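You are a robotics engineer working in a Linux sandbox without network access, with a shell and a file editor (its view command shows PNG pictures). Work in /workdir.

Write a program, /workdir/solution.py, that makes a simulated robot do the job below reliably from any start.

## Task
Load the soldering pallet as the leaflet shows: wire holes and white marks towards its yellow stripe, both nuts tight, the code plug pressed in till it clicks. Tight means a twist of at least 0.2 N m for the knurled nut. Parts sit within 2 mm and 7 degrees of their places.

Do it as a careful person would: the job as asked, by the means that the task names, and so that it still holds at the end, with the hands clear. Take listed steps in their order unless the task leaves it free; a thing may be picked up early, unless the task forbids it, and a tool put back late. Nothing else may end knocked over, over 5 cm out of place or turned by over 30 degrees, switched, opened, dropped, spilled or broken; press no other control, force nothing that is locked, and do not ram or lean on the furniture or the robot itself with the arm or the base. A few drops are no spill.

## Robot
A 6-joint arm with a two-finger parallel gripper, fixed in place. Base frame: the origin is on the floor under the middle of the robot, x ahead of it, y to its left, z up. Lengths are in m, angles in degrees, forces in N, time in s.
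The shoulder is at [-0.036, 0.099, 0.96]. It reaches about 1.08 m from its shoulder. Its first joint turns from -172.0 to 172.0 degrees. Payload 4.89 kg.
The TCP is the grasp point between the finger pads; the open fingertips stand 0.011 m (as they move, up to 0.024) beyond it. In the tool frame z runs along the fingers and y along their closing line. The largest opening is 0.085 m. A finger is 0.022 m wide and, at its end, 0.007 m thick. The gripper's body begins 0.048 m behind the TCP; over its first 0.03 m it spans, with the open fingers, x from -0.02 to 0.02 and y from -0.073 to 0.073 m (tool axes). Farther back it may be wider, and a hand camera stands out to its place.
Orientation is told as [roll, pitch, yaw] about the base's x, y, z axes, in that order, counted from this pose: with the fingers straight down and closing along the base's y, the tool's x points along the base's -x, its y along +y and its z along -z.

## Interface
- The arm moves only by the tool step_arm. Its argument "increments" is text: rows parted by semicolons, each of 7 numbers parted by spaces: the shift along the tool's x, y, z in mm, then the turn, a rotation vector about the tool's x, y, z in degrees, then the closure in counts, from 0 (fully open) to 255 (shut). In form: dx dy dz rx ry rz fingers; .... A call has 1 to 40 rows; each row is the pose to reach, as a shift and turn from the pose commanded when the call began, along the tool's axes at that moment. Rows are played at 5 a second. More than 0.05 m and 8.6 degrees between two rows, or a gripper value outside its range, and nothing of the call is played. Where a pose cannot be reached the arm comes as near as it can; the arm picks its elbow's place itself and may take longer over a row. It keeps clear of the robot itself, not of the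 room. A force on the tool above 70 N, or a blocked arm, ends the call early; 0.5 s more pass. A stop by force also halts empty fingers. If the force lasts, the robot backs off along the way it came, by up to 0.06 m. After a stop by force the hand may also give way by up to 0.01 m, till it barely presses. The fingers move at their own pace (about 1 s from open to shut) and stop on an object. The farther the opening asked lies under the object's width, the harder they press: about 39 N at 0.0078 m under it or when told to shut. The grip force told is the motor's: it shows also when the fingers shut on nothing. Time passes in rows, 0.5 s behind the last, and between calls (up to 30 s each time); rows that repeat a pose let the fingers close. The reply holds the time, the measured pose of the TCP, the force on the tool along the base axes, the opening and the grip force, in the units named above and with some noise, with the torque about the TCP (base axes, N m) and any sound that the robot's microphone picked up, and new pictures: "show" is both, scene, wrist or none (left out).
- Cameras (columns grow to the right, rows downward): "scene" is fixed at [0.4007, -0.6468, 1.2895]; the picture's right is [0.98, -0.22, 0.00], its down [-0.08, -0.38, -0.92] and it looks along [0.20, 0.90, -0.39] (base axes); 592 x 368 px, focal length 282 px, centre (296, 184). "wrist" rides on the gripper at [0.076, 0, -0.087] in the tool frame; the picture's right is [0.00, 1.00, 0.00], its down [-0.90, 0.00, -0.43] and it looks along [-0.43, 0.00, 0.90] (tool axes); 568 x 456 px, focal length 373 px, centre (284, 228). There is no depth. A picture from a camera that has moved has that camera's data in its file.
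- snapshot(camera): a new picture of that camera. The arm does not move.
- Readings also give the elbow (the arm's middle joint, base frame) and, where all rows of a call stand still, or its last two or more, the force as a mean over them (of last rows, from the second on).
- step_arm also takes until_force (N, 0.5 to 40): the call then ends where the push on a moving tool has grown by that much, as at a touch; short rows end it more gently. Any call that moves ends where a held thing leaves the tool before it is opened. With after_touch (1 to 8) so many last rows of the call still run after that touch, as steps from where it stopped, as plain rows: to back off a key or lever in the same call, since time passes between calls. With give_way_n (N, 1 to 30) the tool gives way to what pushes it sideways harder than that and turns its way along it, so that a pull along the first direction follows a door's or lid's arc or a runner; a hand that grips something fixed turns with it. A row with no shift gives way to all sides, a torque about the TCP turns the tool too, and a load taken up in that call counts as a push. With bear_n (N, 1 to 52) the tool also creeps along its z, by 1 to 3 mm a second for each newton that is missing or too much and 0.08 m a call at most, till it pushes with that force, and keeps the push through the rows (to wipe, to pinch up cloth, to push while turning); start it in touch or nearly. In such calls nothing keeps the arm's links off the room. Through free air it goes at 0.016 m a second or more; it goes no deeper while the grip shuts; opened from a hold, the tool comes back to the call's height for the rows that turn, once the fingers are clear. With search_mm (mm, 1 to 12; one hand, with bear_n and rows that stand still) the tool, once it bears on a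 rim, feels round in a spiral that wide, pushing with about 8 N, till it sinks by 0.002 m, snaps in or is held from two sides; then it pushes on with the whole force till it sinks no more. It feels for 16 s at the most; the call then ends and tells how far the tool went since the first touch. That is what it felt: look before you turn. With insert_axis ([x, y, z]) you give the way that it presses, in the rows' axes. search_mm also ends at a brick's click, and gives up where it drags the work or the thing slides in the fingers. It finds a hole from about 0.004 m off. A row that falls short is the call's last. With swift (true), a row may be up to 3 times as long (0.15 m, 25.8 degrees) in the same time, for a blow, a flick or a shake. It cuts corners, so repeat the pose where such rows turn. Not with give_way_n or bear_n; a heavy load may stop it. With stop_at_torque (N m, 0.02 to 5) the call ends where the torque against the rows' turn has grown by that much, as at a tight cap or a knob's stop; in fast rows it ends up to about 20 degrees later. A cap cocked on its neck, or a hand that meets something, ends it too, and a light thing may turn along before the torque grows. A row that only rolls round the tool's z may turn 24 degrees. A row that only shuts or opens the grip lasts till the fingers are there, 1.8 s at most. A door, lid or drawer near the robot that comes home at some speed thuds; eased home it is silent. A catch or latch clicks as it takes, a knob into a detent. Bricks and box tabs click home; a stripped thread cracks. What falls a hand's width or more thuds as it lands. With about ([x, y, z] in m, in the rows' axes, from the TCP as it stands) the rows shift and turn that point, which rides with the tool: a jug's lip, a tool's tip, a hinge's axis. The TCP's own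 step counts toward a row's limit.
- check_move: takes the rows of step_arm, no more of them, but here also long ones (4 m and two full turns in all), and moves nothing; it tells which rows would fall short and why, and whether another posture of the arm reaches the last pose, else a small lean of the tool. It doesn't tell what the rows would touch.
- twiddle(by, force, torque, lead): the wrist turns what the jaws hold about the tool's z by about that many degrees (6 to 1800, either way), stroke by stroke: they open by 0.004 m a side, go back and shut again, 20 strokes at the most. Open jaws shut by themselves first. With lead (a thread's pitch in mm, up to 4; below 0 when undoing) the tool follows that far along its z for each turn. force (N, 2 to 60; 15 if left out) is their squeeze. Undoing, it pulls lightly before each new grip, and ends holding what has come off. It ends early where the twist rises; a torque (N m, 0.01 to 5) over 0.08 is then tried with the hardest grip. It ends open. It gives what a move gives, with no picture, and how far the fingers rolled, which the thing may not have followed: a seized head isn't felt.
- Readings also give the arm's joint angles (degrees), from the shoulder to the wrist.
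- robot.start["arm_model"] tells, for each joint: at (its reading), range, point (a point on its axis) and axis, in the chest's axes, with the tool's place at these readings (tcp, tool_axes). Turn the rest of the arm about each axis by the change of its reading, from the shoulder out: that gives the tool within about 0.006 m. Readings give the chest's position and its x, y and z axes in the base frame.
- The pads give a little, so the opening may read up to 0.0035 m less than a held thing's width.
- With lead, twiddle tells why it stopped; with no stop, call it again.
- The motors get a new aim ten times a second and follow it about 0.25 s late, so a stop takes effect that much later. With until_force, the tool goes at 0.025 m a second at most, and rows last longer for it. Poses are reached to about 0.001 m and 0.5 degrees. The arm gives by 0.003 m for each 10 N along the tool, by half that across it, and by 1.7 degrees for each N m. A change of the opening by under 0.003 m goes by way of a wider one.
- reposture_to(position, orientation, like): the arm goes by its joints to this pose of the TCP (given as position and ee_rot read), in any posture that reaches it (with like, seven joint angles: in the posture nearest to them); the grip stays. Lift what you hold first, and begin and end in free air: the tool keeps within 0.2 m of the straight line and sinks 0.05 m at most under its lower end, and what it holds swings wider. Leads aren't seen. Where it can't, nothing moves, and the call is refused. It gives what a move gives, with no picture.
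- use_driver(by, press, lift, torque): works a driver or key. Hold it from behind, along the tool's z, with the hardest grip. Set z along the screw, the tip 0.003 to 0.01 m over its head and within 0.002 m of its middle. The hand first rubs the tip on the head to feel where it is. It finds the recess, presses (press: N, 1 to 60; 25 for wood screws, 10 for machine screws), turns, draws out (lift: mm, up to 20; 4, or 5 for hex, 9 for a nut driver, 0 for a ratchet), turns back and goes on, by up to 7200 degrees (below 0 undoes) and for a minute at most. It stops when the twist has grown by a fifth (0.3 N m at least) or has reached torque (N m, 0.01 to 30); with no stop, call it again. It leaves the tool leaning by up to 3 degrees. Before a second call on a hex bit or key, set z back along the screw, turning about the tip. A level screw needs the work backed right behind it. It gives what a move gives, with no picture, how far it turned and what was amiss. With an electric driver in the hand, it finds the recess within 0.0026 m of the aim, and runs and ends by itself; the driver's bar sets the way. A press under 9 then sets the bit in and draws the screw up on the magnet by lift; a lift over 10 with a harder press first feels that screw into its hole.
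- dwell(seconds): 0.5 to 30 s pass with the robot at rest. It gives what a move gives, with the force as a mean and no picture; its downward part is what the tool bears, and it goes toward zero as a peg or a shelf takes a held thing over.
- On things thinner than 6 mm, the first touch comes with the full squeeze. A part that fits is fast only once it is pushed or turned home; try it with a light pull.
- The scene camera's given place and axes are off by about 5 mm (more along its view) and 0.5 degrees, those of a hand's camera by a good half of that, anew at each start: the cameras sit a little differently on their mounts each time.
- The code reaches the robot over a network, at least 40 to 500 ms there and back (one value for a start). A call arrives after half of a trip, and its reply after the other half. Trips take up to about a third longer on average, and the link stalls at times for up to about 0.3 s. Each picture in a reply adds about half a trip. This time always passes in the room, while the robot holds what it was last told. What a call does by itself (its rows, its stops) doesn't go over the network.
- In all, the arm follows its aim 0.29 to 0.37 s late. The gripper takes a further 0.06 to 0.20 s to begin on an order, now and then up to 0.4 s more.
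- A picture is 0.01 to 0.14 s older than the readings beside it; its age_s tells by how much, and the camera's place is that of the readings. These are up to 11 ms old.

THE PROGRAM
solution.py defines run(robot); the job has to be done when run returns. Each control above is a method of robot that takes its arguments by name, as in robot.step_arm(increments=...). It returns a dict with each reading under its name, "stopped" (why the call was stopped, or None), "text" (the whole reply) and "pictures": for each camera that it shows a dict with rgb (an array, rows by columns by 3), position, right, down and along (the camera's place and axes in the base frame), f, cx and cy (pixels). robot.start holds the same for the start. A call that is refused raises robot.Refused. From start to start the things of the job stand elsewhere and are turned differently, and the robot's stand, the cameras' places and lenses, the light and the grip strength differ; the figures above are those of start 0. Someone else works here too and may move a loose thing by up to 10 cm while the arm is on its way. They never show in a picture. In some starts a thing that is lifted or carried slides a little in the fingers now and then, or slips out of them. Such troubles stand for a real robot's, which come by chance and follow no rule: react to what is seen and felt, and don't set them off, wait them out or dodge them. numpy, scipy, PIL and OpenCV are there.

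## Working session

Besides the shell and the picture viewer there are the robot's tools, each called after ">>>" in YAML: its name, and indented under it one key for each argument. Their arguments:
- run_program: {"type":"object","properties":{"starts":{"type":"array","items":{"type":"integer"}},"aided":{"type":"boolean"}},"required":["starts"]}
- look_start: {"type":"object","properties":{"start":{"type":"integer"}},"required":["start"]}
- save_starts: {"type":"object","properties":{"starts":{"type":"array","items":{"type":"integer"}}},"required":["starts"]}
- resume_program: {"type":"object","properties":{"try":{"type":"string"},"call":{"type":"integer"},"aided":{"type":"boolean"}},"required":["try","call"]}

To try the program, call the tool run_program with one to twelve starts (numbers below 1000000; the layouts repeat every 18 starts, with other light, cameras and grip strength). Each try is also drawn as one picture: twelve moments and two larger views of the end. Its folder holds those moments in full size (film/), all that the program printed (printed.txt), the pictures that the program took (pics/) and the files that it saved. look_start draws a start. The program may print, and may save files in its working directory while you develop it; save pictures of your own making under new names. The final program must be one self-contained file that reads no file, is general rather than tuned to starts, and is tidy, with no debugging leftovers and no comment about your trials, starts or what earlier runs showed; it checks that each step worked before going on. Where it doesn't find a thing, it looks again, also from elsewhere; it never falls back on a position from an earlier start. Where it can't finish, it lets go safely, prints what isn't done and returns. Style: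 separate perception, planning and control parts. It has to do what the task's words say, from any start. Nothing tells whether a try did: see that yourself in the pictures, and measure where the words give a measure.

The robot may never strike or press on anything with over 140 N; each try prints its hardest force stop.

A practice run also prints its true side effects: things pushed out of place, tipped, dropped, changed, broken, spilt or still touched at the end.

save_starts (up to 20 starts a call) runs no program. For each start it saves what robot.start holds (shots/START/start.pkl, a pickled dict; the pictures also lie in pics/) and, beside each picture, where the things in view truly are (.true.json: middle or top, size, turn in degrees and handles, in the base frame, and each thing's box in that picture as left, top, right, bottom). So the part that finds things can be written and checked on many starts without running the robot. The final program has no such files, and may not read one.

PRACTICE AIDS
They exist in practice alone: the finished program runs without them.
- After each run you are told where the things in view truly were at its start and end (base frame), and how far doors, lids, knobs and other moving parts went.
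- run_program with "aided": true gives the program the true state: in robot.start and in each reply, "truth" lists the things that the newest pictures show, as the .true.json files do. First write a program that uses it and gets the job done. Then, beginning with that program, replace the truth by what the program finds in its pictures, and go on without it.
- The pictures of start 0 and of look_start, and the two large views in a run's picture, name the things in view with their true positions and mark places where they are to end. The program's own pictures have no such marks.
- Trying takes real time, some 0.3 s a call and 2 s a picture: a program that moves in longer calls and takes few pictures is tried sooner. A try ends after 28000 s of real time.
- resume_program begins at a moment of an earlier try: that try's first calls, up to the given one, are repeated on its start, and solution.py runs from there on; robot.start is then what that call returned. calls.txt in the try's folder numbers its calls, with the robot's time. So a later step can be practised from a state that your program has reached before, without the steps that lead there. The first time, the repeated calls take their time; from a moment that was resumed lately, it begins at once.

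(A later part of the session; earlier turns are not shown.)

```bash
cd /workdir; for s in 37 38 39 43 44 46 48 49 51 52; do echo == $s; grep -E 'proof|STOP|KEY|!!|NOT in place|GONE|press home|click' runs/015_start$s/log.txt | cut -c1-190; done; awk 'length>110{print FILENAME":"FNR": "length": "$0}' solution.py | head -2
```

```text
== 37
   472  NOT in place relay v[60] e0.93 a0.79 w0.87 (0.9 -1.0 -0.0) [-0.0 0.0 -0.6]  true:(0.7 1.0 0.0) tilt 0/0 yaw -90.0/-90.0
   573  NOT in place board v[73] e0.46 a0.57 w0.98 (1.6 0.5 -0.0) [-0.0 -0.0 1.0]  true:(4.6 1.9 -0.2) tilt 0/0 yaw -89.0/-90.1
   712  NOT in place board v[87] e0.47 a0.62 w0.98 (1.8 0.1 -0.0) [-0.0 0.0 -0.6]  true:(3.6 1.4 -0.2) tilt 0/0 yaw -90.0/-89.4
  1201  NOT in place knurled nut v[139] e0.63 a0.84 w0.96 (-0.2 -1.3 -0.0) [-0.0 0.0 -3.8]  true:(0.8 -0.5 -1.0) tilt 0/0 yaw -76.0/-89.4
  1403   KEY heard snap
  1422 !! The pallet is loaded.
  1442    proof turned 0.5 torque 0.02>-0.06 grip 37 stopped in row 4: the torque grew by the amount asked; the commanded pose is now the measured one
  1462    proof turned 0.2 torque 0.05>-0.05 grip 37 stopped in row 3: the torque grew by the amount asked; the commanded pose is now the measured one
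  1466 !! cpu 109 s, 173 views, 211 MB
== 38
   138  NOT in place screw terminal v[20] e0.84 a0.97 w0.92 (-0.6 -1.5 -0.0) [0.0 0.0 -0.3]  true:(1.0 -0.1 0.0) tilt 0/0 yaw -90.0/-90.0
  1218   KEY heard snap
  1237 !! The pallet is loaded.
  1262    proof turned 8.1 torque 0.02>-0.02 grip 24 stopped in row 18: the torque grew by the amount asked; the commanded pose is now the measured one
  1288    proof turned 14.9 torque 0.03>0.02 grip 24 None
  1292 !! cpu 98 s, 151 views, 202 MB
== 39
  1309   KEY heard snap
  1327 !! The pallet is loaded.
  1349    proof turned 6.2 torque -0.04>-0.02 grip 40 stopped in row 14: the torque grew by the amount asked; the commanded pose is now the measured one
  1371    proof turned 0.1 torque 0.02>0.07 grip 40 stopped in row 4: the torque grew by the amount asked; the commanded pose is now the measured one
  1375 !! cpu 98 s, 158 views, 206 MB
== 43
   123   STOP stopped in row 21: the held thing left the tool; the commanded pose is now the measured one [-0.3, 0.5, 0.1]
   123 !! Setback: the screw terminal has slipped out of the fingers.
   222   KEY the forearm leant on something, up to 81 N 
   222   KEY hardest press of base, trunk or arm so far 80 N
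   222   KEY stops so far 1
   222   STOP stopped in row 9: the arm was blocked (forearm on something outside); the commanded pose is now the measured one [-0.6, 0.5, 0.1]
   223   KEY hardest press of base, trunk or arm so far 80 N
   223   KEY stops so far 1
   224   KEY hardest press of base, trunk or arm so far 80 N
   224   KEY stops so far 1
   226   KEY hardest press of base, trunk or arm so far 80 N
   226   KEY stops so far 1
   232   KEY hardest press of base, trunk or arm so far 80 N
   232   KEY stops so far 1
   233   KEY hardest press of base, trunk or arm so far 80 N
   233   KEY stops so far 1
   237   KEY hardest press of base, trunk or arm so far 80 N
   237   KEY stops so far 1
   238   KEY hardest press of base, trunk or arm so far 80 N
   238   KEY stops so far 1
   241   KEY hardest press of base, trunk or arm so far 80 N
   241   KEY stops so far 1
   242   KEY hardest press of base, trunk or arm so far 80 N
   242   KEY stops so far 1
   251   KEY hardest press of base, trunk or arm so far 80 N
   251   KEY stops so far 1
   252   KEY hardest press of base, trunk or arm so far 80 N
   252   KEY stops so far 1
   256   KEY hardest press of base, trunk or arm so far 80 N
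   256   KEY stops so far 1
   257   KEY hardest press of base, trunk or arm so far 80 N
   257   KEY stops so far 1
   258   KEY hardest press of base, trunk or arm so far 80 N
   258   KEY stops so far 1
   259   KEY hardest press of base, trunk or arm so far 80 N
   259   KEY stops so far 1
   262   KEY hardest press of base, trunk or arm so far 80 N
   262   KEY stops so far 1
   264   KEY hardest press of base, trunk or arm so far 80 N
   264   KEY stops so far 1
   266   KEY hardest press of base, trunk or arm so far 80 N
   266   KEY stops so far 1
   271   KEY hardest press of base, trunk or arm so far 80 N
   271   KEY stops so far 1
   272   KEY hardest press of base, trunk or arm so far 80 N
   272   KEY stops so far 1
   276   KEY hardest press of base, trunk or arm so far 80 N
   276   KEY stops so far 1
   279   KEY hardest press of base, trunk or arm so far 80 N
   279   KEY stops so far 1
   280   KEY hardest press of base, trunk or arm so far 80 N
   280   KEY stops so far 1
   282   KEY hardest press of base, trunk or arm so far 80 N
   282   KEY stops so far 1
   284   KEY hardest press of base, trunk or arm so far 80 N
   284   KEY stops so far 1
   287   KEY hardest press of base, trunk or arm so far 80 N
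   287   KEY stops so far 1
   288   KEY hardest press of base, trunk or arm so far 80 N
   288   KEY stops so far 1
   292   KEY hardest press of base, trunk or arm so far 80 N
   292   KEY stops so far 1
   293   KEY hardest press of base, trunk or arm so far 80 N
   293   KEY stops so far 1
   300   KEY hardest press of base, trunk or arm so far 80 N
   300   KEY stops so far 1
   302   KEY hardest press of base, trunk or arm so far 80 N
   302   KEY stops so far 1
   308   KEY hardest press of base, trunk or arm so far 80 N
   308   KEY stops so far 1
   309   KEY hardest press of base, trunk or arm so far 80 N
   309   KEY stops so far 1
   310   KEY hardest press of base, trunk or arm so far 80 N
   310   KEY stops so far 1
   314   KEY hardest press of base, trunk or arm so far 80 N
   314   KEY stops so far 1
   315   KEY hardest press of base, trunk or arm so far 80 N
   315   KEY stops so far 1
   316   KEY hardest press of base, trunk or arm so far 80 N
   316   KEY stops so far 1
   318   KEY hardest press of base, trunk or arm so far 80 N
   318   KEY stops so far 1
   319   KEY hardest press of base, trunk or arm so far 80 N
   319   KEY stops so far 1
   322   KEY hardest press of base, trunk or arm so far 80 N
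   322   KEY stops so far 1
   323   KEY hardest press of base, trunk or arm so far 80 N
   323   KEY stops so far 1
   329   KEY hardest press of base, trunk or arm so far 80 N
   329   KEY stops so far 1
   330   KEY hardest press of base, trunk or arm so far 80 N
   330   KEY stops so far 1
   333   KEY hardest press of base, trunk or arm so far 80 N
   333   KEY stops so far 1
   334   KEY hardest press of base, trunk or arm so far 80 N
   334   KEY stops so far 1
   336   KEY hardest press of base, trunk or arm so far 80 N
   336   KEY stops so far 1
   337   KEY hardest press of base, trunk or arm so far 80 N
   337   KEY stops so far 1
   338   KEY hardest press of base, trunk or arm so far 80 N
   338   KEY stops so far 1
   341   KEY hardest press of base, trunk or arm so far 80 N
   341   KEY stops so far 1
   342   KEY hardest press of base, trunk or arm so far 80 N
   342   KEY stops so far 1
   344   KEY hardest press of base, trunk or arm so far 80 N
   344   KEY stops so far 1
   345   KEY hardest press of base, trunk or arm so far 80 N
   345   KEY stops so far 1
   348   KEY hardest press of base, trunk or arm so far 80 N
   348   KEY stops so far 1
   349   KEY hardest press of base, trunk or arm so far 80 N
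   349   KEY stops so far 1
   353   KEY hardest press of base, trunk or arm so far 80 N
   353   KEY stops so far 1
   354   KEY hardest press of base, trunk or arm so far 80 N
   354   KEY stops so far 1
   358   KEY hardest press of base, trunk or arm so far 80 N
   358   KEY stops so far 1
   359   KEY hardest press of base, trunk or arm so far 80 N
   359   KEY stops so far 1
   366   KEY hardest press of base, trunk or arm so far 80 N
   366   KEY stops so far 1
   368   KEY hardest press of base, trunk or arm so far 80 N
   368   KEY stops so far 1
   369   KEY hardest press of base, trunk or arm so far 80 N
   369   KEY stops so far 1
   373   KEY hardest press of base, trunk or arm so far 80 N
   373   KEY stops so far 1
   374   KEY hardest press of base, trunk or arm so far 80 N
   374   KEY stops so far 1
   375   KEY hardest press of base, trunk or arm so far 80 N
   375   KEY stops so far 1
   376   KEY hardest press of base, trunk or arm so far 80 N
   376   KEY stops so far 1
   378   KEY hardest press of base, trunk or arm so far 80 N
   378   KEY stops so far 1
   380   KEY hardest press of base, trunk or arm so far 80 N
   380   KEY stops so far 1
   382   KEY hardest press of base, trunk or arm so far 80 N
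   382   KEY stops so far 1
   384   KEY hardest press of base, trunk or arm so far 80 N
   384   KEY stops so far 1
   386   KEY hardest press of base, trunk or arm so far 80 N
   386   KEY stops so far 1
   389   KEY hardest press of base, trunk or arm so far 80 N
   389   KEY stops so far 1
   390   KEY hardest press of base, trunk or arm so far 80 N
   390   KEY stops so far 1
   391   KEY hardest press of base, trunk or arm so far 80 N
   391   KEY stops so far 1
   394   KEY hardest press of base, trunk or arm so far 80 N
   394   KEY stops so far 1
   396   KEY hardest press of base, trunk or arm so far 80 N
   396   KEY stops so far 1
   398   KEY hardest press of base, trunk or arm so far 80 N
   398   KEY stops so far 1
   399   KEY hardest press of base, trunk or arm so far 80 N
   399   KEY stops so far 1
   401   KEY hardest press of base, trunk or arm so far 80 N
   401   KEY stops so far 1
   402   KEY hardest press of base, trunk or arm so far 80 N
   402   KEY stops so far 1
   406   KEY hardest press of base, trunk or arm so far 80 N
   406   KEY stops so far 1
   408   KEY hardest press of base, trunk or arm so far 80 N
   408   KEY stops so far 1
   414   KEY hardest press of base, trunk or arm so far 80 N
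   414   KEY stops so far 1
   416   KEY hardest press of base, trunk or arm so far 80 N
   416   KEY stops so far 1
   420   KEY hardest press of base, trunk or arm so far 80 N
   420   KEY stops so far 1
   421   KEY hardest press of base, trunk or arm so far 80 N
   421   KEY stops so far 1
   425   KEY hardest press of base, trunk or arm so far 80 N
   425   KEY stops so far 1
   426   KEY hardest press of base, trunk or arm so far 80 N
   426   KEY stops so far 1
   427   KEY hardest press of base, trunk or arm so far 80 N
   427   KEY stops so far 1
   429   KEY hardest press of base, trunk or arm so far 80 N
   429   KEY stops so far 1
   430   KEY hardest press of base, trunk or arm so far 80 N
   430   KEY stops so far 1
   432   KEY hardest press of base, trunk or arm so far 80 N
   432   KEY stops so far 1
   432 !! Setback: the fingers didn't close on the screw terminal as they should.
   434   KEY hardest press of base, trunk or arm so far 80 N
   434   KEY stops so far 1
   437   KEY hardest press of base, trunk or arm so far 80 N
   437   KEY stops so far 1
   438   KEY hardest press of base, trunk or arm so far 80 N
   438   KEY stops so far 1
   442   KEY hardest press of base, trunk or arm so far 80 N
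   442   KEY stops so far 1
   443   KEY hardest press of base, trunk or arm so far 80 N
   443   KEY stops so far 1
   448   KEY hardest press of base, trunk or arm so far 80 N
   448   KEY stops so far 1
   449   KEY hardest press of base, trunk or arm so far 80 N
   449   KEY stops so far 1
   451   KEY hardest press of base, trunk or arm so far 80 N
   451   KEY stops so far 1
   452   KEY hardest press of base, trunk or arm so far 80 N
   452   KEY stops so far 1
   454   KEY hardest press of base, trunk or arm so far 80 N
   454   KEY stops so far 1
   455   KEY hardest press of base, trunk or arm so far 80 N
   455   KEY stops so far 1
   457   KEY hardest press of base, trunk or arm so far 80 N
   457   KEY stops so far 1
   458   KEY hardest press of base, trunk or arm so far 80 N
   458   KEY stops so far 1
   458   GONE screw terminal [59, 58, 60, 57] e0.00 a-0.97 view 0.99 (-1.0 0.9 0.0)  true:(1.3 78.5 0.4) tilt 0/0 yaw -50.0/-48.3
   464   KEY hardest press of base, trunk or arm so far 80 N
   464   KEY stops so far 1
   465   KEY hardest press of base, trunk or arm so far 80 N
   465   KEY stops so far 1
   469   KEY hardest press of base, trunk or arm so far 80 N
   469   KEY stops so far 1
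   470   KEY hardest press of base, trunk or arm so far 80 N
   470   KEY stops so far 1
   475   KEY hardest press of base, trunk or arm so far 80 N
   475   KEY stops so far 1
   476   KEY hardest press of base, trunk or arm so far 80 N
   476   KEY stops so far 1
   484   KEY hardest press of base, trunk or arm so far 80 N
   484   KEY stops so far 1
   486   KEY hardest press of base, trunk or arm so far 80 N
   486   KEY stops so far 1
   487   KEY hardest press of base, trunk or arm so far 80 N
   487   KEY stops so far 1
   488   KEY hardest press of base, trunk or arm so far 80 N
   488   KEY stops so far 1
   489   KEY hardest press of base, trunk or arm so far 80 N
   489   KEY stops so far 1
   493   KEY hardest press of base, trunk or arm so far 80 N
   493   KEY stops so far 1
   494   KEY hardest press of base, trunk or arm so far 80 N
   494   KEY stops so far 1
   495   KEY hardest press of base, trunk or arm so far 80 N
   495   KEY stops so far 1
   496   KEY hardest press of base, trunk or arm so far 80 N
   496   KEY stops so far 1
   498   KEY hardest press of base, trunk or arm so far 80 N
   498   KEY stops so far 1
   500   KEY hardest press of base, trunk or arm so far 80 N
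   500   KEY stops so far 1
   502   KEY hardest press of base, trunk or arm so far 80 N
   502   KEY stops so far 1
   504   KEY hardest press of base, trunk or arm so far 80 N
   504   KEY stops so far 1
   505   KEY hardest press of base, trunk or arm so far 80 N
   505   KEY stops so far 1
   508   KEY hardest press of base, trunk or arm so far 80 N
   508   KEY stops so far 1
   510   KEY hardest press of base, trunk or arm so far 80 N
   510   KEY stops so far 1
   511   KEY hardest press of base, trunk or arm so far 80 N
   511   KEY stops so far 1
   512   KEY hardest press of base, trunk or arm so far 80 N
   512   KEY stops so far 1
   513   KEY hardest press of base, trunk or arm so far 80 N
   513   KEY stops so far 1
   516   KEY hardest press of base, trunk or arm so far 80 N
   516   KEY stops so far 1
   517   KEY hardest press of base, trunk or arm so far 80 N
   517   KEY stops so far 1
   519   KEY hardest press of base, trunk or arm so far 80 N
   519   KEY stops so far 1
   520   KEY hardest press of base, trunk or arm so far 80 N
   520   KEY stops so far 1
   524   KEY hardest press of base, trunk or arm so far 80 N
   524   KEY stops so far 1
   525   KEY hardest press of base, trunk or arm so far 80 N
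   525   KEY stops so far 1
   530   KEY hardest press of base, trunk or arm so far 80 N
   530   KEY stops so far 1
   531   KEY hardest press of base, trunk or arm so far 80 N
   531   KEY stops so far 1
   534   KEY hardest press of base, trunk or arm so far 80 N
   534   KEY stops so far 1
   535   KEY hardest press of base, trunk or arm so far 80 N
   535   KEY stops so far 1
   544   KEY hardest press of base, trunk or arm so far 80 N
   544   KEY stops so far 1
   545   KEY hardest press of base, trunk or arm so far 80 N
< truncated lines 315-1192 >
...3   KEY stops so far 1
  1554   KEY hardest press of base, trunk or arm so far 80 N
  1554   KEY stops so far 1
  1555   KEY hardest press of base, trunk or arm so far 80 N
  1555   KEY stops so far 1
  1557   KEY hardest press of base, trunk or arm so far 80 N
  1557   KEY stops so far 1
  1559   KEY hardest press of base, trunk or arm so far 80 N
  1559   KEY stops so far 1
  1564   KEY hardest press of base, trunk or arm so far 80 N
  1564   KEY stops so far 1
  1567   KEY hardest press of base, trunk or arm so far 80 N
  1567   KEY stops so far 1
  1571   KEY hardest press of base, trunk or arm so far 80 N
  1571   KEY stops so far 1
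  1572   KEY hardest press of base, trunk or arm so far 80 N
  1572   KEY stops so far 1
  1574   KEY hardest press of base, trunk or arm so far 80 N
  1574   KEY stops so far 1
  1576   KEY hardest press of base, trunk or arm so far 80 N
  1576   KEY stops so far 1
  1577   KEY hardest press of base, trunk or arm so far 80 N
  1577   KEY stops so far 1
  1579   KEY hardest press of base, trunk or arm so far 80 N
  1579   KEY stops so far 1
  1582   KEY hardest press of base, trunk or arm so far 80 N
  1582   KEY stops so far 1
  1584   KEY hardest press of base, trunk or arm so far 80 N
  1584   KEY stops so far 1
  1586   KEY hardest press of base, trunk or arm so far 80 N
  1586   KEY stops so far 1
  1587   KEY hardest press of base, trunk or arm so far 80 N
  1587   KEY stops so far 1
  1590   KEY hardest press of base, trunk or arm so far 80 N
  1590   KEY stops so far 1
  1591   KEY hardest press of base, trunk or arm so far 80 N
  1591   KEY stops so far 1
  1592   KEY hardest press of base, trunk or arm so far 80 N
  1592   KEY stops so far 1
  1596   KEY hardest press of base, trunk or arm so far 80 N
  1596   KEY stops so far 1
  1597   KEY hardest press of base, trunk or arm so far 80 N
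  1597   KEY stops so far 1
  1598   KEY hardest press of base, trunk or arm so far 80 N
  1598   KEY stops so far 1
  1599   KEY hardest press of base, trunk or arm so far 80 N
  1599   KEY stops so far 1
  1602   KEY hardest press of base, trunk or arm so far 80 N
  1602   KEY stops so far 1
  1603   KEY hardest press of base, trunk or arm so far 80 N
  1603   KEY stops so far 1
  1608   KEY hardest press of base, trunk or arm so far 80 N
  1608   KEY stops so far 1
  1609   KEY hardest press of base, trunk or arm so far 80 N
  1609   KEY stops so far 1
  1610   KEY hardest press of base, trunk or arm so far 80 N
  1610   KEY stops so far 1
  1612   KEY hardest press of base, trunk or arm so far 80 N
  1612   KEY stops so far 1
  1613   KEY hardest press of base, trunk or arm so far 80 N
  1613   KEY stops so far 1
  1619   KEY hardest press of base, trunk or arm so far 80 N
  1619   KEY stops so far 1
  1621   KEY hardest press of base, trunk or arm so far 80 N
  1621   KEY stops so far 1
  1623   KEY hardest press of base, trunk or arm so far 80 N
  1623   KEY stops so far 1
  1624   KEY hardest press of base, trunk or arm so far 80 N
  1624   KEY stops so far 1
  1629   KEY hardest press of base, trunk or arm so far 80 N
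  1629   KEY stops so far 1
  1630   KEY hardest press of base, trunk or arm so far 80 N
  1630   KEY stops so far 1
  1632   KEY hardest press of base, trunk or arm so far 80 N
  1632   KEY stops so far 1
  1636   KEY hardest press of base, trunk or arm so far 80 N
  1636   KEY stops so far 1
  1637   KEY hardest press of base, trunk or arm so far 80 N
  1637   KEY stops so far 1
  1638   KEY hardest press of base, trunk or arm so far 80 N
  1638   KEY stops so far 1
  1639   KEY hardest press of base, trunk or arm so far 80 N
  1639   KEY stops so far 1
  1640   KEY hardest press of base, trunk or arm so far 80 N
  1640   KEY stops so far 1
  1642   KEY hardest press of base, trunk or arm so far 80 N
  1642   KEY stops so far 1
  1644   KEY hardest press of base, trunk or arm so far 80 N
  1644   KEY stops so far 1
  1645   KEY hardest press of base, trunk or arm so far 80 N
  1645   KEY stops so far 1
  1646   KEY hardest press of base, trunk or arm so far 80 N
  1646   KEY stops so far 1
  1648   KEY hardest press of base, trunk or arm so far 80 N
  1648   KEY stops so far 1
  1649   KEY hardest press of base, trunk or arm so far 80 N
  1649   KEY stops so far 1
  1652   KEY hardest press of base, trunk or arm so far 80 N
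  1652   KEY stops so far 1
  1654   KEY hardest press of base, trunk or arm so far 80 N
  1654   KEY stops so far 1
  1656   KEY hardest press of base, trunk or arm so far 80 N
  1656   KEY stops so far 1
  1657   KEY hardest press of base, trunk or arm so far 80 N
  1657   KEY stops so far 1
  1659   KEY hardest press of base, trunk or arm so far 80 N
  1659   KEY stops so far 1
  1660   KEY hardest press of base, trunk or arm so far 80 N
  1660   KEY stops so far 1
  1663   KEY hardest press of base, trunk or arm so far 80 N
  1663   KEY stops so far 1
  1664   KEY hardest press of base, trunk or arm so far 80 N
  1664   KEY stops so far 1
  1668   KEY hardest press of base, trunk or arm so far 80 N
  1668   KEY stops so far 1
  1670   KEY hardest press of base, trunk or arm so far 80 N
  1670   KEY stops so far 1
  1673   KEY hardest press of base, trunk or arm so far 80 N
  1673   KEY stops so far 1
  1674   KEY hardest press of base, trunk or arm so far 80 N
  1674   KEY stops so far 1
  1678   KEY hardest press of base, trunk or arm so far 80 N
  1678   KEY stops so far 1
  1680   KEY hardest press of base, trunk or arm so far 80 N
  1680   KEY stops so far 1
  1681   KEY hardest press of base, trunk or arm so far 80 N
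  1681   KEY stops so far 1
  1685   KEY hardest press of base, trunk or arm so far 80 N
  1685   KEY stops so far 1
  1686   KEY hardest press of base, trunk or arm so far 80 N
  1686   KEY stops so far 1
  1694   KEY hardest press of base, trunk or arm so far 80 N
  1694   KEY stops so far 1
  1695   KEY hardest press of base, trunk or arm so far 80 N
  1695   KEY stops so far 1
  1696   KEY hardest press of base, trunk or arm so far 80 N
  1696   KEY stops so far 1
  1700   KEY hardest press of base, trunk or arm so far 80 N
  1700   KEY stops so far 1
  1701   KEY hardest press of base, trunk or arm so far 80 N
  1701   KEY stops so far 1
  1702   KEY hardest press of base, trunk or arm so far 80 N
  1702   KEY stops so far 1
  1704   KEY hardest press of base, trunk or arm so far 80 N
  1704   KEY stops so far 1
  1705   KEY hardest press of base, trunk or arm so far 80 N
  1705   KEY stops so far 1
  1707   KEY hardest press of base, trunk or arm so far 80 N
  1707   KEY stops so far 1
  1709   KEY hardest press of base, trunk or arm so far 80 N
  1709   KEY stops so far 1
  1711   KEY hardest press of base, trunk or arm so far 80 N
  1711   KEY stops so far 1
  1712   KEY hardest press of base, trunk or arm so far 80 N
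  1712   KEY stops so far 1
  1716   KEY hardest press of base, trunk or arm so far 80 N
  1716   KEY stops so far 1
  1717   KEY hardest press of base, trunk or arm so far 80 N
  1717   KEY stops so far 1
  1718   KEY hardest press of base, trunk or arm so far 80 N
  1718   KEY stops so far 1
  1720   KEY hardest press of base, trunk or arm so far 80 N
  1720   KEY stops so far 1
  1721   KEY hardest press of base, trunk or arm so far 80 N
  1721   KEY stops so far 1
  1723   KEY hardest press of base, trunk or arm so far 80 N
  1723   KEY stops so far 1
  1725   KEY hardest press of base, trunk or arm so far 80 N
  1725   KEY stops so far 1
  1726   KEY hardest press of base, trunk or arm so far 80 N
  1726   KEY stops so far 1
  1728   KEY heard snap
  1728   KEY hardest press of base, trunk or arm so far 80 N
  1728   KEY stops so far 1
  1729   KEY hardest press of base, trunk or arm so far 80 N
  1729   KEY stops so far 1
  1730   KEY hardest press of base, trunk or arm so far 80 N
  1730   KEY stops so far 1
  1732   KEY hardest press of base, trunk or arm so far 80 N
  1732   KEY stops so far 1
  1734   KEY hardest press of base, trunk or arm so far 80 N
  1734   KEY stops so far 1
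  1738   KEY hardest press of base, trunk or arm so far 80 N
  1738   KEY stops so far 1
  1739   KEY hardest press of base, trunk or arm so far 80 N
  1739   KEY stops so far 1
  1742   KEY hardest press of base, trunk or arm so far 80 N
  1742   KEY stops so far 1
  1744   KEY hardest press of base, trunk or arm so far 80 N
  1744   KEY stops so far 1
  1747   KEY hardest press of base, trunk or arm so far 80 N
  1747   KEY stops so far 1
  1748   KEY hardest press of base, trunk or arm so far 80 N
  1748   KEY stops so far 1
  1751   KEY hardest press of base, trunk or arm so far 80 N
  1751   KEY stops so far 1
  1751 !! The pallet is loaded.
  1757   KEY hardest press of base, trunk or arm so far 80 N
  1757   KEY stops so far 1
  1758   KEY hardest press of base, trunk or arm so far 80 N
  1758   KEY stops so far 1
  1760   KEY hardest press of base, trunk or arm so far 80 N
  1760   KEY stops so far 1
  1761   KEY hardest press of base, trunk or arm so far 80 N
  1761   KEY stops so far 1
  1762   KEY hardest press of base, trunk or arm so far 80 N
  1762   KEY stops so far 1
  1766   KEY hardest press of base, trunk or arm so far 80 N
  1766   KEY stops so far 1
  1767   KEY hardest press of base, trunk or arm so far 80 N
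  1767   KEY stops so far 1
  1768   KEY hardest press of base, trunk or arm so far 80 N
  1768   KEY stops so far 1
  1770   KEY hardest press of base, trunk or arm so far 80 N
  1770   KEY stops so far 1
  1771   KEY hardest press of base, trunk or arm so far 80 N
  1771   KEY stops so far 1
  1772   KEY hardest press of base, trunk or arm so far 80 N
  1772   KEY stops so far 1
  1774   KEY hardest press of base, trunk or arm so far 80 N
  1774   KEY stops so far 1
  1774    proof turned 0.6 torque 0.03>-0.11 grip 30 stopped in row 4: the torque grew by the amount asked; the commanded pose is now the measured one
  1775   KEY hardest press of base, trunk or arm so far 80 N
  1775   KEY stops so far 1
  1776   KEY hardest press of base, trunk or arm so far 80 N
  1776   KEY stops so far 1
  1779   KEY hardest press of base, trunk or arm so far 80 N
  1779   KEY stops so far 1
  1781   KEY hardest press of base, trunk or arm so far 80 N
  1781   KEY stops so far 1
  1782   KEY hardest press of base, trunk or arm so far 80 N
  1782   KEY stops so far 1
  1784   KEY hardest press of base, trunk or arm so far 80 N
  1784   KEY stops so far 1
  1785   KEY hardest press of base, trunk or arm so far 80 N
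  1785   KEY stops so far 1
  1789   KEY hardest press of base, trunk or arm so far 80 N
  1789   KEY stops so far 1
  1790   KEY hardest press of base, trunk or arm so far 80 N
  1790   KEY stops so far 1
  1791   KEY hardest press of base, trunk or arm so far 80 N
  1791   KEY stops so far 1
  1792   KEY hardest press of base, trunk or arm so far 80 N
  1792   KEY stops so far 1
  1793   KEY hardest press of base, trunk or arm so far 80 N
  1793   KEY stops so far 1
  1795   KEY hardest press of base, trunk or arm so far 80 N
  1795   KEY stops so far 1
  1796   KEY hardest press of base, trunk or arm so far 80 N
  1796   KEY stops so far 1
  1796    proof turned 0.4 torque 0.06>-0.13 grip 31 stopped in row 4: the torque grew by the amount asked; the commanded pose is now the measured one
  1798   KEY hardest press of base, trunk or arm so far 80 N
  1798   KEY stops so far 1
  1799   KEY hardest press of base, trunk or arm so far 80 N
  1799   KEY stops so far 1
  1801   KEY hardest press of base, trunk or arm so far 80 N
  1801   KEY stops so far 1
  1801 !! cpu 169 s, 220 views, 211 MB
== 44
  1308   KEY heard snap
  1327 !! The pallet is loaded.
  1353    proof turned 14.8 torque -0.01>0.10 grip 20 None
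  1381    proof turned 14.5 torque -0.04>0.00 grip 20 None
  1386 !! cpu 98 s, 153 views, 216 MB
== 46
  1028  NOT in place knurled nut v[125] e0.40 a0.88 w0.96 (0.2 -0.4 0.0) [0.0 0.0 3.7]  true:(-0.2 0.0 -1.1) tilt 0/0 yaw 60.0/-90.0
  1263   KEY heard snap
  1284 !! The pallet is loaded.
  1311    proof turned 14.7 torque -0.01>0.14 grip 24 None
  1334    proof turned 1.8 torque -0.02>-0.04 grip 25 stopped in row 6: the torque grew by the amount asked; the commanded pose is now the measured one
  1338 !! cpu 95 s, 159 views, 204 MB
== 48
   158 !! Setback: the screw terminal has slipped out of the fingers.
   326   STOP stopped in row 10: the held thing left the tool; the commanded pose is now the measured one [-0.3, -0.4, -0.2]
   326 !! Setback: the screw terminal has slipped out of the fingers.
  1432   KEY heard snap
  1453 !! The pallet is loaded.
  1474    proof turned 8.1 torque -0.05>-0.03 grip 30 stopped in row 18: the torque grew by the amount asked; the commanded pose is now the measured one
  1496    proof turned 5.7 torque -0.06>-0.04 grip 31 stopped in row 13: the torque grew by the amount asked; the commanded pose is now the measured one
  1500 !! cpu 121 s, 193 views, 234 MB
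== 49
   172   STOP stopped in row 3: the held thing left the tool; the commanded pose is now the measured one [0.4, 0.4, 0.7]
   172 !! Setback: the screw terminal has slipped out of the fingers.
   396 !! Setback: the fingers didn't close on the relay as they should.
   421   GONE relay [58, 57, 59, 56] e0.00 a-0.95 view 0.98 (0.6 -1.0 -0.0)  true:(-15.4 90.3 0.3) tilt 0/0 yaw 133.0/125.2
  1286   KEY heard snap
  1307 !! The pallet is loaded.
  1331    proof turned 10.9 torque 0.00>-0.08 grip 35 stopped in row 24: the torque grew by the amount asked; the commanded pose is now the measured one
  1350    proof turned 0.4 torque 0.03>-0.08 grip 36 stopped in row 4: the torque grew by the amount asked; the commanded pose is now the measured one
  1354 !! cpu 111 s, 168 views, 204 MB
== 51
   905  NOT in place knurled nut v[122] e0.50 a0.87 w0.96 (-0.6 -0.2 -0.0) [0.0 0.0 -15.4]  true:(-0.0 -0.0 -1.0) tilt 0/0 yaw 150.0/-90.0
   932 !! Setback: the knurled nut is not where it was thought to be.
  1377   KEY heard snap
  1397 !! The pallet is loaded.
  1421    proof turned 14.4 torque 0.01>0.12 grip 27 None
  1446    proof turned 14.7 torque 0.01>-0.02 grip 27 None
  1450 !! cpu 129 s, 195 views, 235 MB
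== 52
  1422   KEY heard snap
  1448 !! The pallet is loaded.
  1470    proof turned 0.6 torque 0.00>-0.10 grip 40 stopped in row 4: the torque grew by the amount asked; the commanded pose is now the measured one
  1494    proof turned 0.1 torque 0.03>-0.01 grip 40 stopped in row 3: the torque grew by the amount asked; the commanded pose is now the measured one
  1500 !! cpu 93 s, 151 views, 208 MB
solution.py:2600: 186: _TN={'clamp bar':'clamp bar','board':'relay board','knurled nut':'knurled nut','screw terminal':'screw terminal','relay':'cube relay','code plug':'code plug','pallet':'soldering pallet'}
solution.py:2610: 149:     return ' true:%s tilt %s/%.0f yaw %s/%.1f'%(_mm(c-t['centre']),t.get('tilt'),angle(T[:3,2],Z),t.get('yaw'),np.degrees(np.arctan2(T[1,0],T[0,0])))
```

View /workdir/runs/015_start43/film.png

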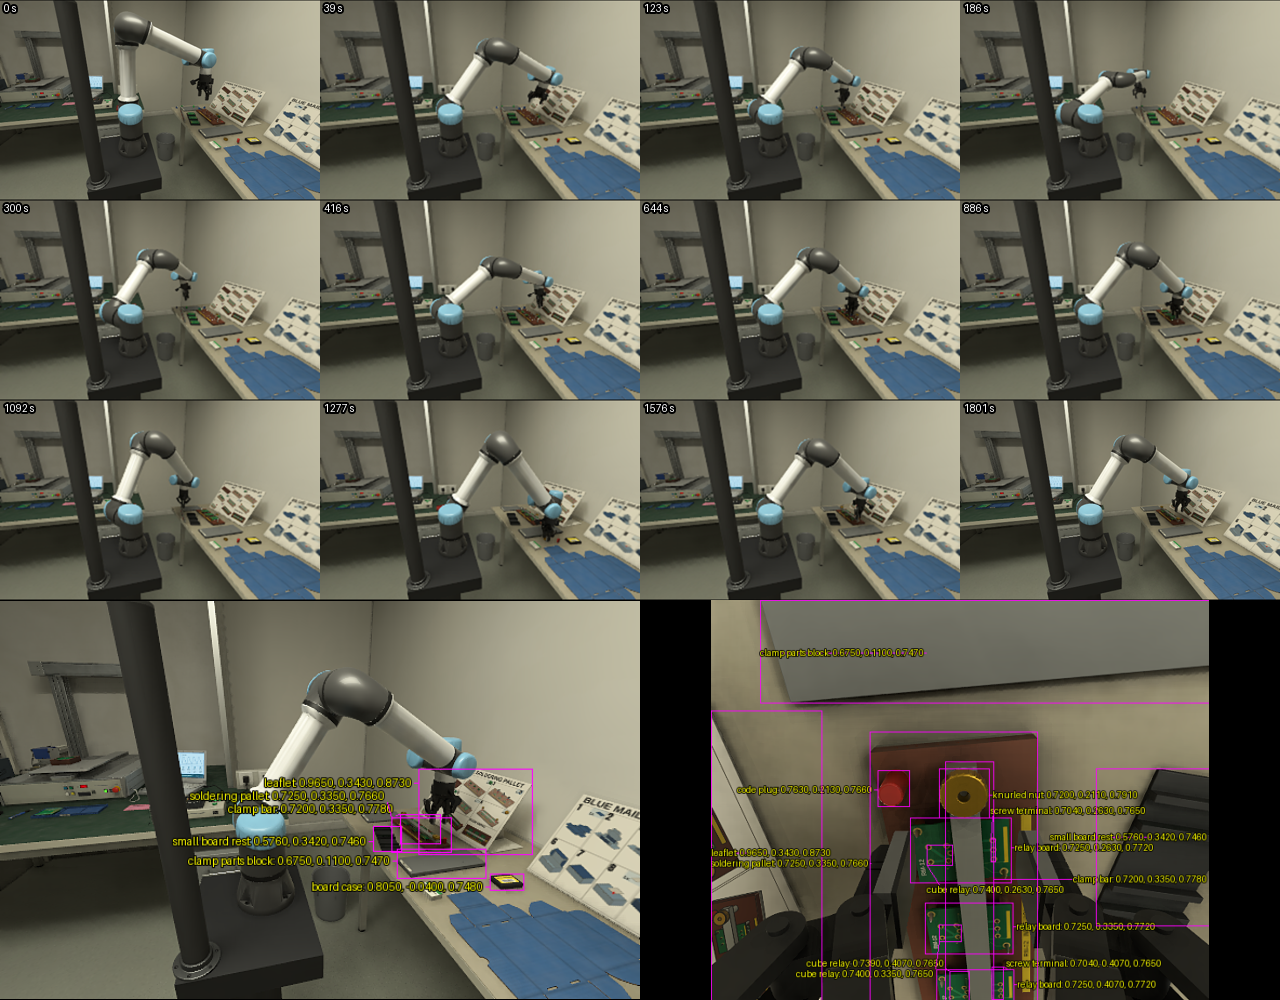

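```bash
cd /workdir; grep -v -E 'KEY (hardest|stops so)' runs/015_start43/log.txt | awk '$1>=120 && $1<=300' | cut -c1-200; for s in 37 38 39 44 46 48 49 51 52; do grep -c -E 'leant|blocked' runs/015_start$s/log.txt; done | tr '\n' ' '; grep -l -E 'leant|was blocked' runs/*/log.txt
```

```text
   123   STOP stopped in row 21: the held thing left the tool; the commanded pose is now the measured one [-0.3, 0.5, 0.1]
   123 !! Setback: the screw terminal has slipped out of the fingers.
   129   pallet moved (-0.3 -0.3 0.0) [0.0 0.0 -0.0]
   146 stock v20-23 bar:1.72 board:1.71 board:1.67 board:1.61 nut:1.77 nut:1.76 terminal:1.79 terminal:1.50 relay:1.41 relay:1.35 relay:1.31 plug:1.32 terminal:1.61 missing []
   163 identify screw terminal v[24, 25, 26] lead 0.05 e0.83 a0.88 at (-134.3 291.0 6.8) tilt 90  true:(-0.2 0.2 0.8) tilt 90/90 yaw -25.0/-24.9
   171 identify screw terminal v[24, 25, 26, 27] lead 0.06 e0.86 a0.87 at (-134.4 291.0 6.6) tilt 90  true:(-0.2 0.2 0.6) tilt 90/90 yaw -25.0/-25.2
   177 identify screw terminal v[24, 25, 26, 27, 28] lead 0.07 e0.81 a0.85 at (-134.4 291.0 6.7) tilt 90  true:(-0.3 0.2 0.7) tilt 90/90 yaw -25.0/-24.8
   187 identify screw terminal v[24, 25, 26, 27, 28, 29] lead 0.06 e0.83 a0.85 at (-134.4 291.0 6.7) tilt 90  true:(-0.3 0.2 0.7) tilt 90/90 yaw -25.0/-24.8
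   187  pick A15  c3.9 w23 tip(0.0 1.7 12.0) tilt 15>60 play 4/7
   209  lifted gap 22.9 grip 29
   214  in hand v31 e0.97 a0.89 moved (1.0 0.0 -0.6) [0.0 0.0 -0.0] gap 22.9  true:(-1.0 -0.0 0.7) tilt 15/15 yaw -45.0/-44.9
   222   KEY the forearm leant on something, up to 81 N 
   222   STOP stopped in row 9: the arm was blocked (forearm on something outside); the commanded pose is now the measured one [-0.6, 0.5, 0.1]
   222   touch set_down  F[-0.6, 0.5, 0.1] gap 22.9 short 27.7 stopped in row 9: the arm was blocked (forearm on something outside); the commanded pose is now the measured one
   223  let go  F[0.2, -0.4, 0.3] gap 22.9
   242 identify screw terminal v[32, 33, 34] lead 0.22 e0.84 a0.93 at (-123.6 199.9 14.5) tilt 90  true:(-0.5 0.1 0.5) tilt 90/90 yaw -45.0/-44.8
   242  pick A10  c3.5 w23 tip(0.0 4.6 7.2) tilt 45>35 play 7/7
   266  lifted gap 22.7 grip 30
   272  in hand v36 e0.97 a0.85 moved (-0.1 0.0 0.1) [0.0 0.0 -0.0] gap 22.7  true:(-0.1 -0.0 0.4) tilt 10/10 yaw 75.0/75.1
   279   touch set_down  F[0.1, 0.4, 1.1] gap 22.7 short 8.7 
   280  let go  F[-0.6, -0.2, 1.0] gap 22.7
0 0 0 0 0 0 0 0 0 runs/015_start43/log.txt
```

```bash
cd /workdir; cat dev/nutlog.py; for s in 44 51; do echo == $s; python3 dev/nutlog.py 015_start$s | cut -c1-170 | tail -42; done
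```

```text
import sys,re
for r in sys.argv[1:]:
    print('==',r); out=''
    for l in open('/workdir/runs/%s/log.txt'%r):
        m=re.search(r"spin \['(-?\d+)'(?:, '(\d+)')?\] ([\d.]+) rolled (-?\d+).*F\[(.*?)\].*T (\S+) grip (\d+) (.*)",l)
        if m:
            F=[float(x) for x in m[5].split(',')]; big=max(map(abs,F[:2]))>5
            out+=' %s@%s:%s%s%s'%(m[3][1:],m[2],m[4],'S' if 'stopped' in m[8] else '(T%s)'%m[6] if abs(float(m[6]))>.12 else '','!F%.0f'%max(map(abs,F[:2])) if big else ''); g=m[7]
        elif 'truth [' in l:
            ns=sorted(re.findall(r"'nut', ([\d.]+), ([\d.]+), (-?\d+)",l)); out+=' ['+','.join('%s:%s/%s'%(a[2:4],b[3:],c) for a,b,c in ns)+']'
        elif re.search('LADDER|BREAK|started|!! Set|pallet moved',l): out+=('\n' if 'pallet' not in l else ' ')+' '.join(l.split()[1:])[:60].replace('pallet moved','pm')
    print(out,'grip',g)
== 44
== 015_start44
 pm (3.4 -2.0 -0.0) [0.0 -0.0 0.2] [60:95/-98]
started True [60:9/-51] .14@23:319 .14@23:319 .14@23:320 .14@23:320 .14@23:319 [60:85/153] [36:95/15]
started True [36:9/55] .14@23:318 .14@23:318 .14@23:318 .14@23:318 .14@23:318 [36:85/-90] pm (0.3 -1.0 0.0) [-0.0 -0.0 -0.3] .14@23:325 .14@23:43S [36:84/-92] .35@8:200 .
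== 51
== 015_start51
 pm (-0.8 -2.1 0.0) [-0.0 0.0 -0.2] pm (0.3 0.1 -0.0) [-0.0 0.0 -0.0] [46:96/-106]
started True [45:9/-65] .14@23:317 .14@23:318 .14@23:317 .14@23:317 .14@23:317 [45:85/150]
!! Setback: the knurled nut is not where it was thought to b pm (-0.3 0.3 0.0) [0.0 -0.0 -0.0] pm (0.2 -0.3 -0.0) [-0.0 -0.0 -0.1] pm (-0.0 0.8 0.0) [-0.0 0.0 -0.0] [21:9
started True [21:9/-154,45:85/150] .14@23:320 .14@23:321 .14@23:321 .14@23:321 .14@23:321 [21:85/42,45:85/150] pm (-0.4 -0.5 0.0) [-0.0 -0.0 0.2] .14@23:325 .14@23:46S [2
```

```bash
cd /workdir; python3 dev/nutlog.py 015_start{37,38,39,43,44,46,48,49,51,52} | sed -E 's/ pm \([^]]*\]//g; s/( .14@23:3[0-9]+){4,5}/ RUN/g' | grep -v '^ \[' | cut -c1-420
```

```text
== 015_start37
started True [50:9/86] RUN [50:85/-61] [25:95/30]
started True [25:9/86] RUN [25:85/-76] .14@23:324 .14@23:45S [25:84/-74] .35@8:46S [25:84/-116] .14@23:174S [25:84/-116,50:85/119] .35@8:93S [25:84/-116,50:85/46] .14@23:2S [25:84/-116] .35@8:3S [25:84/-116] [25:84/-116,50:85/46] [25:84/-116,50:85/46] [25:84/-116] [25:84/-116] grip 37
== 015_start38
started True [60:9/71] RUN [60:85/-91] [36:94/-164]
started True [36:9/-124] RUN [36:85/93] .14@23:324 .14@23:49S [36:84/88] .35@8:200 .22@8:16S [36:84/54] .14@23:175S [60:85/101] .35@8:200 .22@8:15S [60:85/7] .14@23:5S [36:84/54] .35@8:200(T0.18) .22@8:3S [36:84/54] [60:85/7] [60:85/7] [36:84/54] [36:84/54] grip 24
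== 015_start39
started True [55:9/-128] RUN [55:85/77] [31:95/-135]
started True [31:9/-95] RUN [31:85/120] .14@23:325 .14@23:44S [31:84/113] .35@8:40S [31:84/76] .14@23:149S [55:85/-71] .35@8:111S [55:85/-176] .14@23:1S [31:84/76] .35@8:27S [31:84/76] [55:85/-176] [55:85/-176] [31:84/76] [31:84/76] grip 40
== 015_start43

!! Setback: the screw terminal has slipped out of the finger
!! Setback: the fingers didn't close on the screw terminal a
!! Setback: the clamp bar is not where it was thought to be.
!! Setback: the clamp bar has slipped out of the fingers. [45:94/169]
started True [45:9/-152] RUN [45:85/62] [21:94/-109,45:85/62]
started True [21:9/-51,45:85/62] RUN [21:85/146,45:85/62] .14@23:325 .14@23:44S [21:84/139,45:85/62] .35@8:37S [21:84/102,45:85/62] .14@23:150S [45:85/-88] .35@8:117S [45:85/169] .14@23:24S [21:84/102,45:85/169] .35@8:29S [21:84/102,45:85/169] [45:85/170] [45:85/170] [21:84/102,45:85/170] [21:84/102,45:85/170] grip 30
== 015_start44
started True [60:9/-51] RUN [60:85/153] [36:95/15]
started True [36:9/55] RUN [36:85/-90] .14@23:325 .14@23:43S [36:84/-92] .35@8:200 .22@8:15S [36:84/-124] .14@23:183S [60:85/-35] .35@8:200 .22@8:24S [60:85/-100] .14@23:24S [36:84/-124] .35@8:200 .22@8:5S [36:84/-124] [60:85/-100] [60:85/-100] [36:84/-124] [36:84/-124] grip 20
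== 015_start46
started True [55:9/34] RUN [55:85/-120] [31:96/162]
started True [31:9/-155] RUN [31:85/60] .14@23:325 .14@23:45S [31:84/54] .35@8:200 .22@8:18S [31:84/17] .14@23:167S [55:85/73] .35@8:199 .22@8:1S [55:85/-13] .14@23:2S [31:84/17] .35@8:200 .22@8:4S [31:84/17] [55:85/-13] [55:85/-13] [31:84/17] [31:84/17] grip 24
== 015_start48

!! Setback: the screw terminal has slipped out of the finger
!! Setback: the screw terminal has slipped out of the finger [40:96/47]
started True [40:9/86] RUN [40:85/-56] [16:95/124,40:85/-56]
started True [16:9/-179,40:85/-56] RUN [16:85/30,40:85/-56] .14@23:325 .14@23:62S [16:84/-6,40:85/-57] .35@8:55S [16:84/-26,40:85/-57] .14@23:142S [16:84/-26,40:85/163] .35@8:122S [16:84/-26,40:85/46] .14@23:3S [16:84/-26,40:85/46] .35@8:200(T0.15) .22@8:3S [16:84/-27,40:85/46] [16:84/-27,40:85/46] [16:84/-27,40:85/46] [16:84/-27,40:85/46] [16:84/-27,40:85/46] grip 31
== 015_start49

!! Setback: the screw terminal has slipped out of the finger
!! Setback: the fingers didn't close on the relay as they sh [50:96/87]
started True [50:9/134] RUN [50:85/-22] [26:96/103]
started True [26:9/160] RUN [26:85/-2] .14@23:325 .14@23:48S [26:84/-12] .35@8:33S [26:84/-45] .14@23:143S [26:84/-45,50:85/-165] .35@8:117S [26:84/-45,50:85/86] .14@23:1S [26:84/-44] .35@8:22S [26:84/-45] [26:84/-45,50:85/86] [26:84/-44,50:85/86] [26:84/-44] [26:84/-44] grip 34
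== 015_start51
started True [45:9/-65] RUN [45:85/150]
!! Setback: the knurled nut is not where it was thought to b [21:95/149,45:85/150]
started True [21:9/-154,45:85/150] RUN [21:85/42,45:85/150] .14@23:325 .14@23:46S [21:84/36,45:85/150] .35@8:50S [21:84/-4,45:85/150] .14@23:160S [45:85/-10] .35@8:170S [45:85/-121] .14@23:4S [21:84/-4,45:85/-121] .35@8:5S [21:84/-4,45:85/-121] [45:85/-121] [45:85/-121] [21:84/-4,45:85/-121] [21:84/-4,45:85/-121] grip 26
== 015_start52
started True [50:9/-5] RUN [50:85/-125] [26:97/104,50:85/-125]
started True [26:9/160,50:85/-125] RUN [26:85/-3,50:85/-125] .14@23:325 .14@23:48S [26:84/-14,50:85/-125] .35@8:40S [26:84/-52,50:85/-125] .14@23:197S [26:84/-52,50:85/38] .35@8:104S [26:84/-52,50:85/-54] .14@23:1S [26:84/-52,50:85/-54] .35@8:3S [26:84/-52,50:85/-54] [26:84/-52,50:85/-54] [26:84/-52,50:85/-54] [26:84/-52,50:85/-54] [26:84/-52,50:85/-54] grip 40
```

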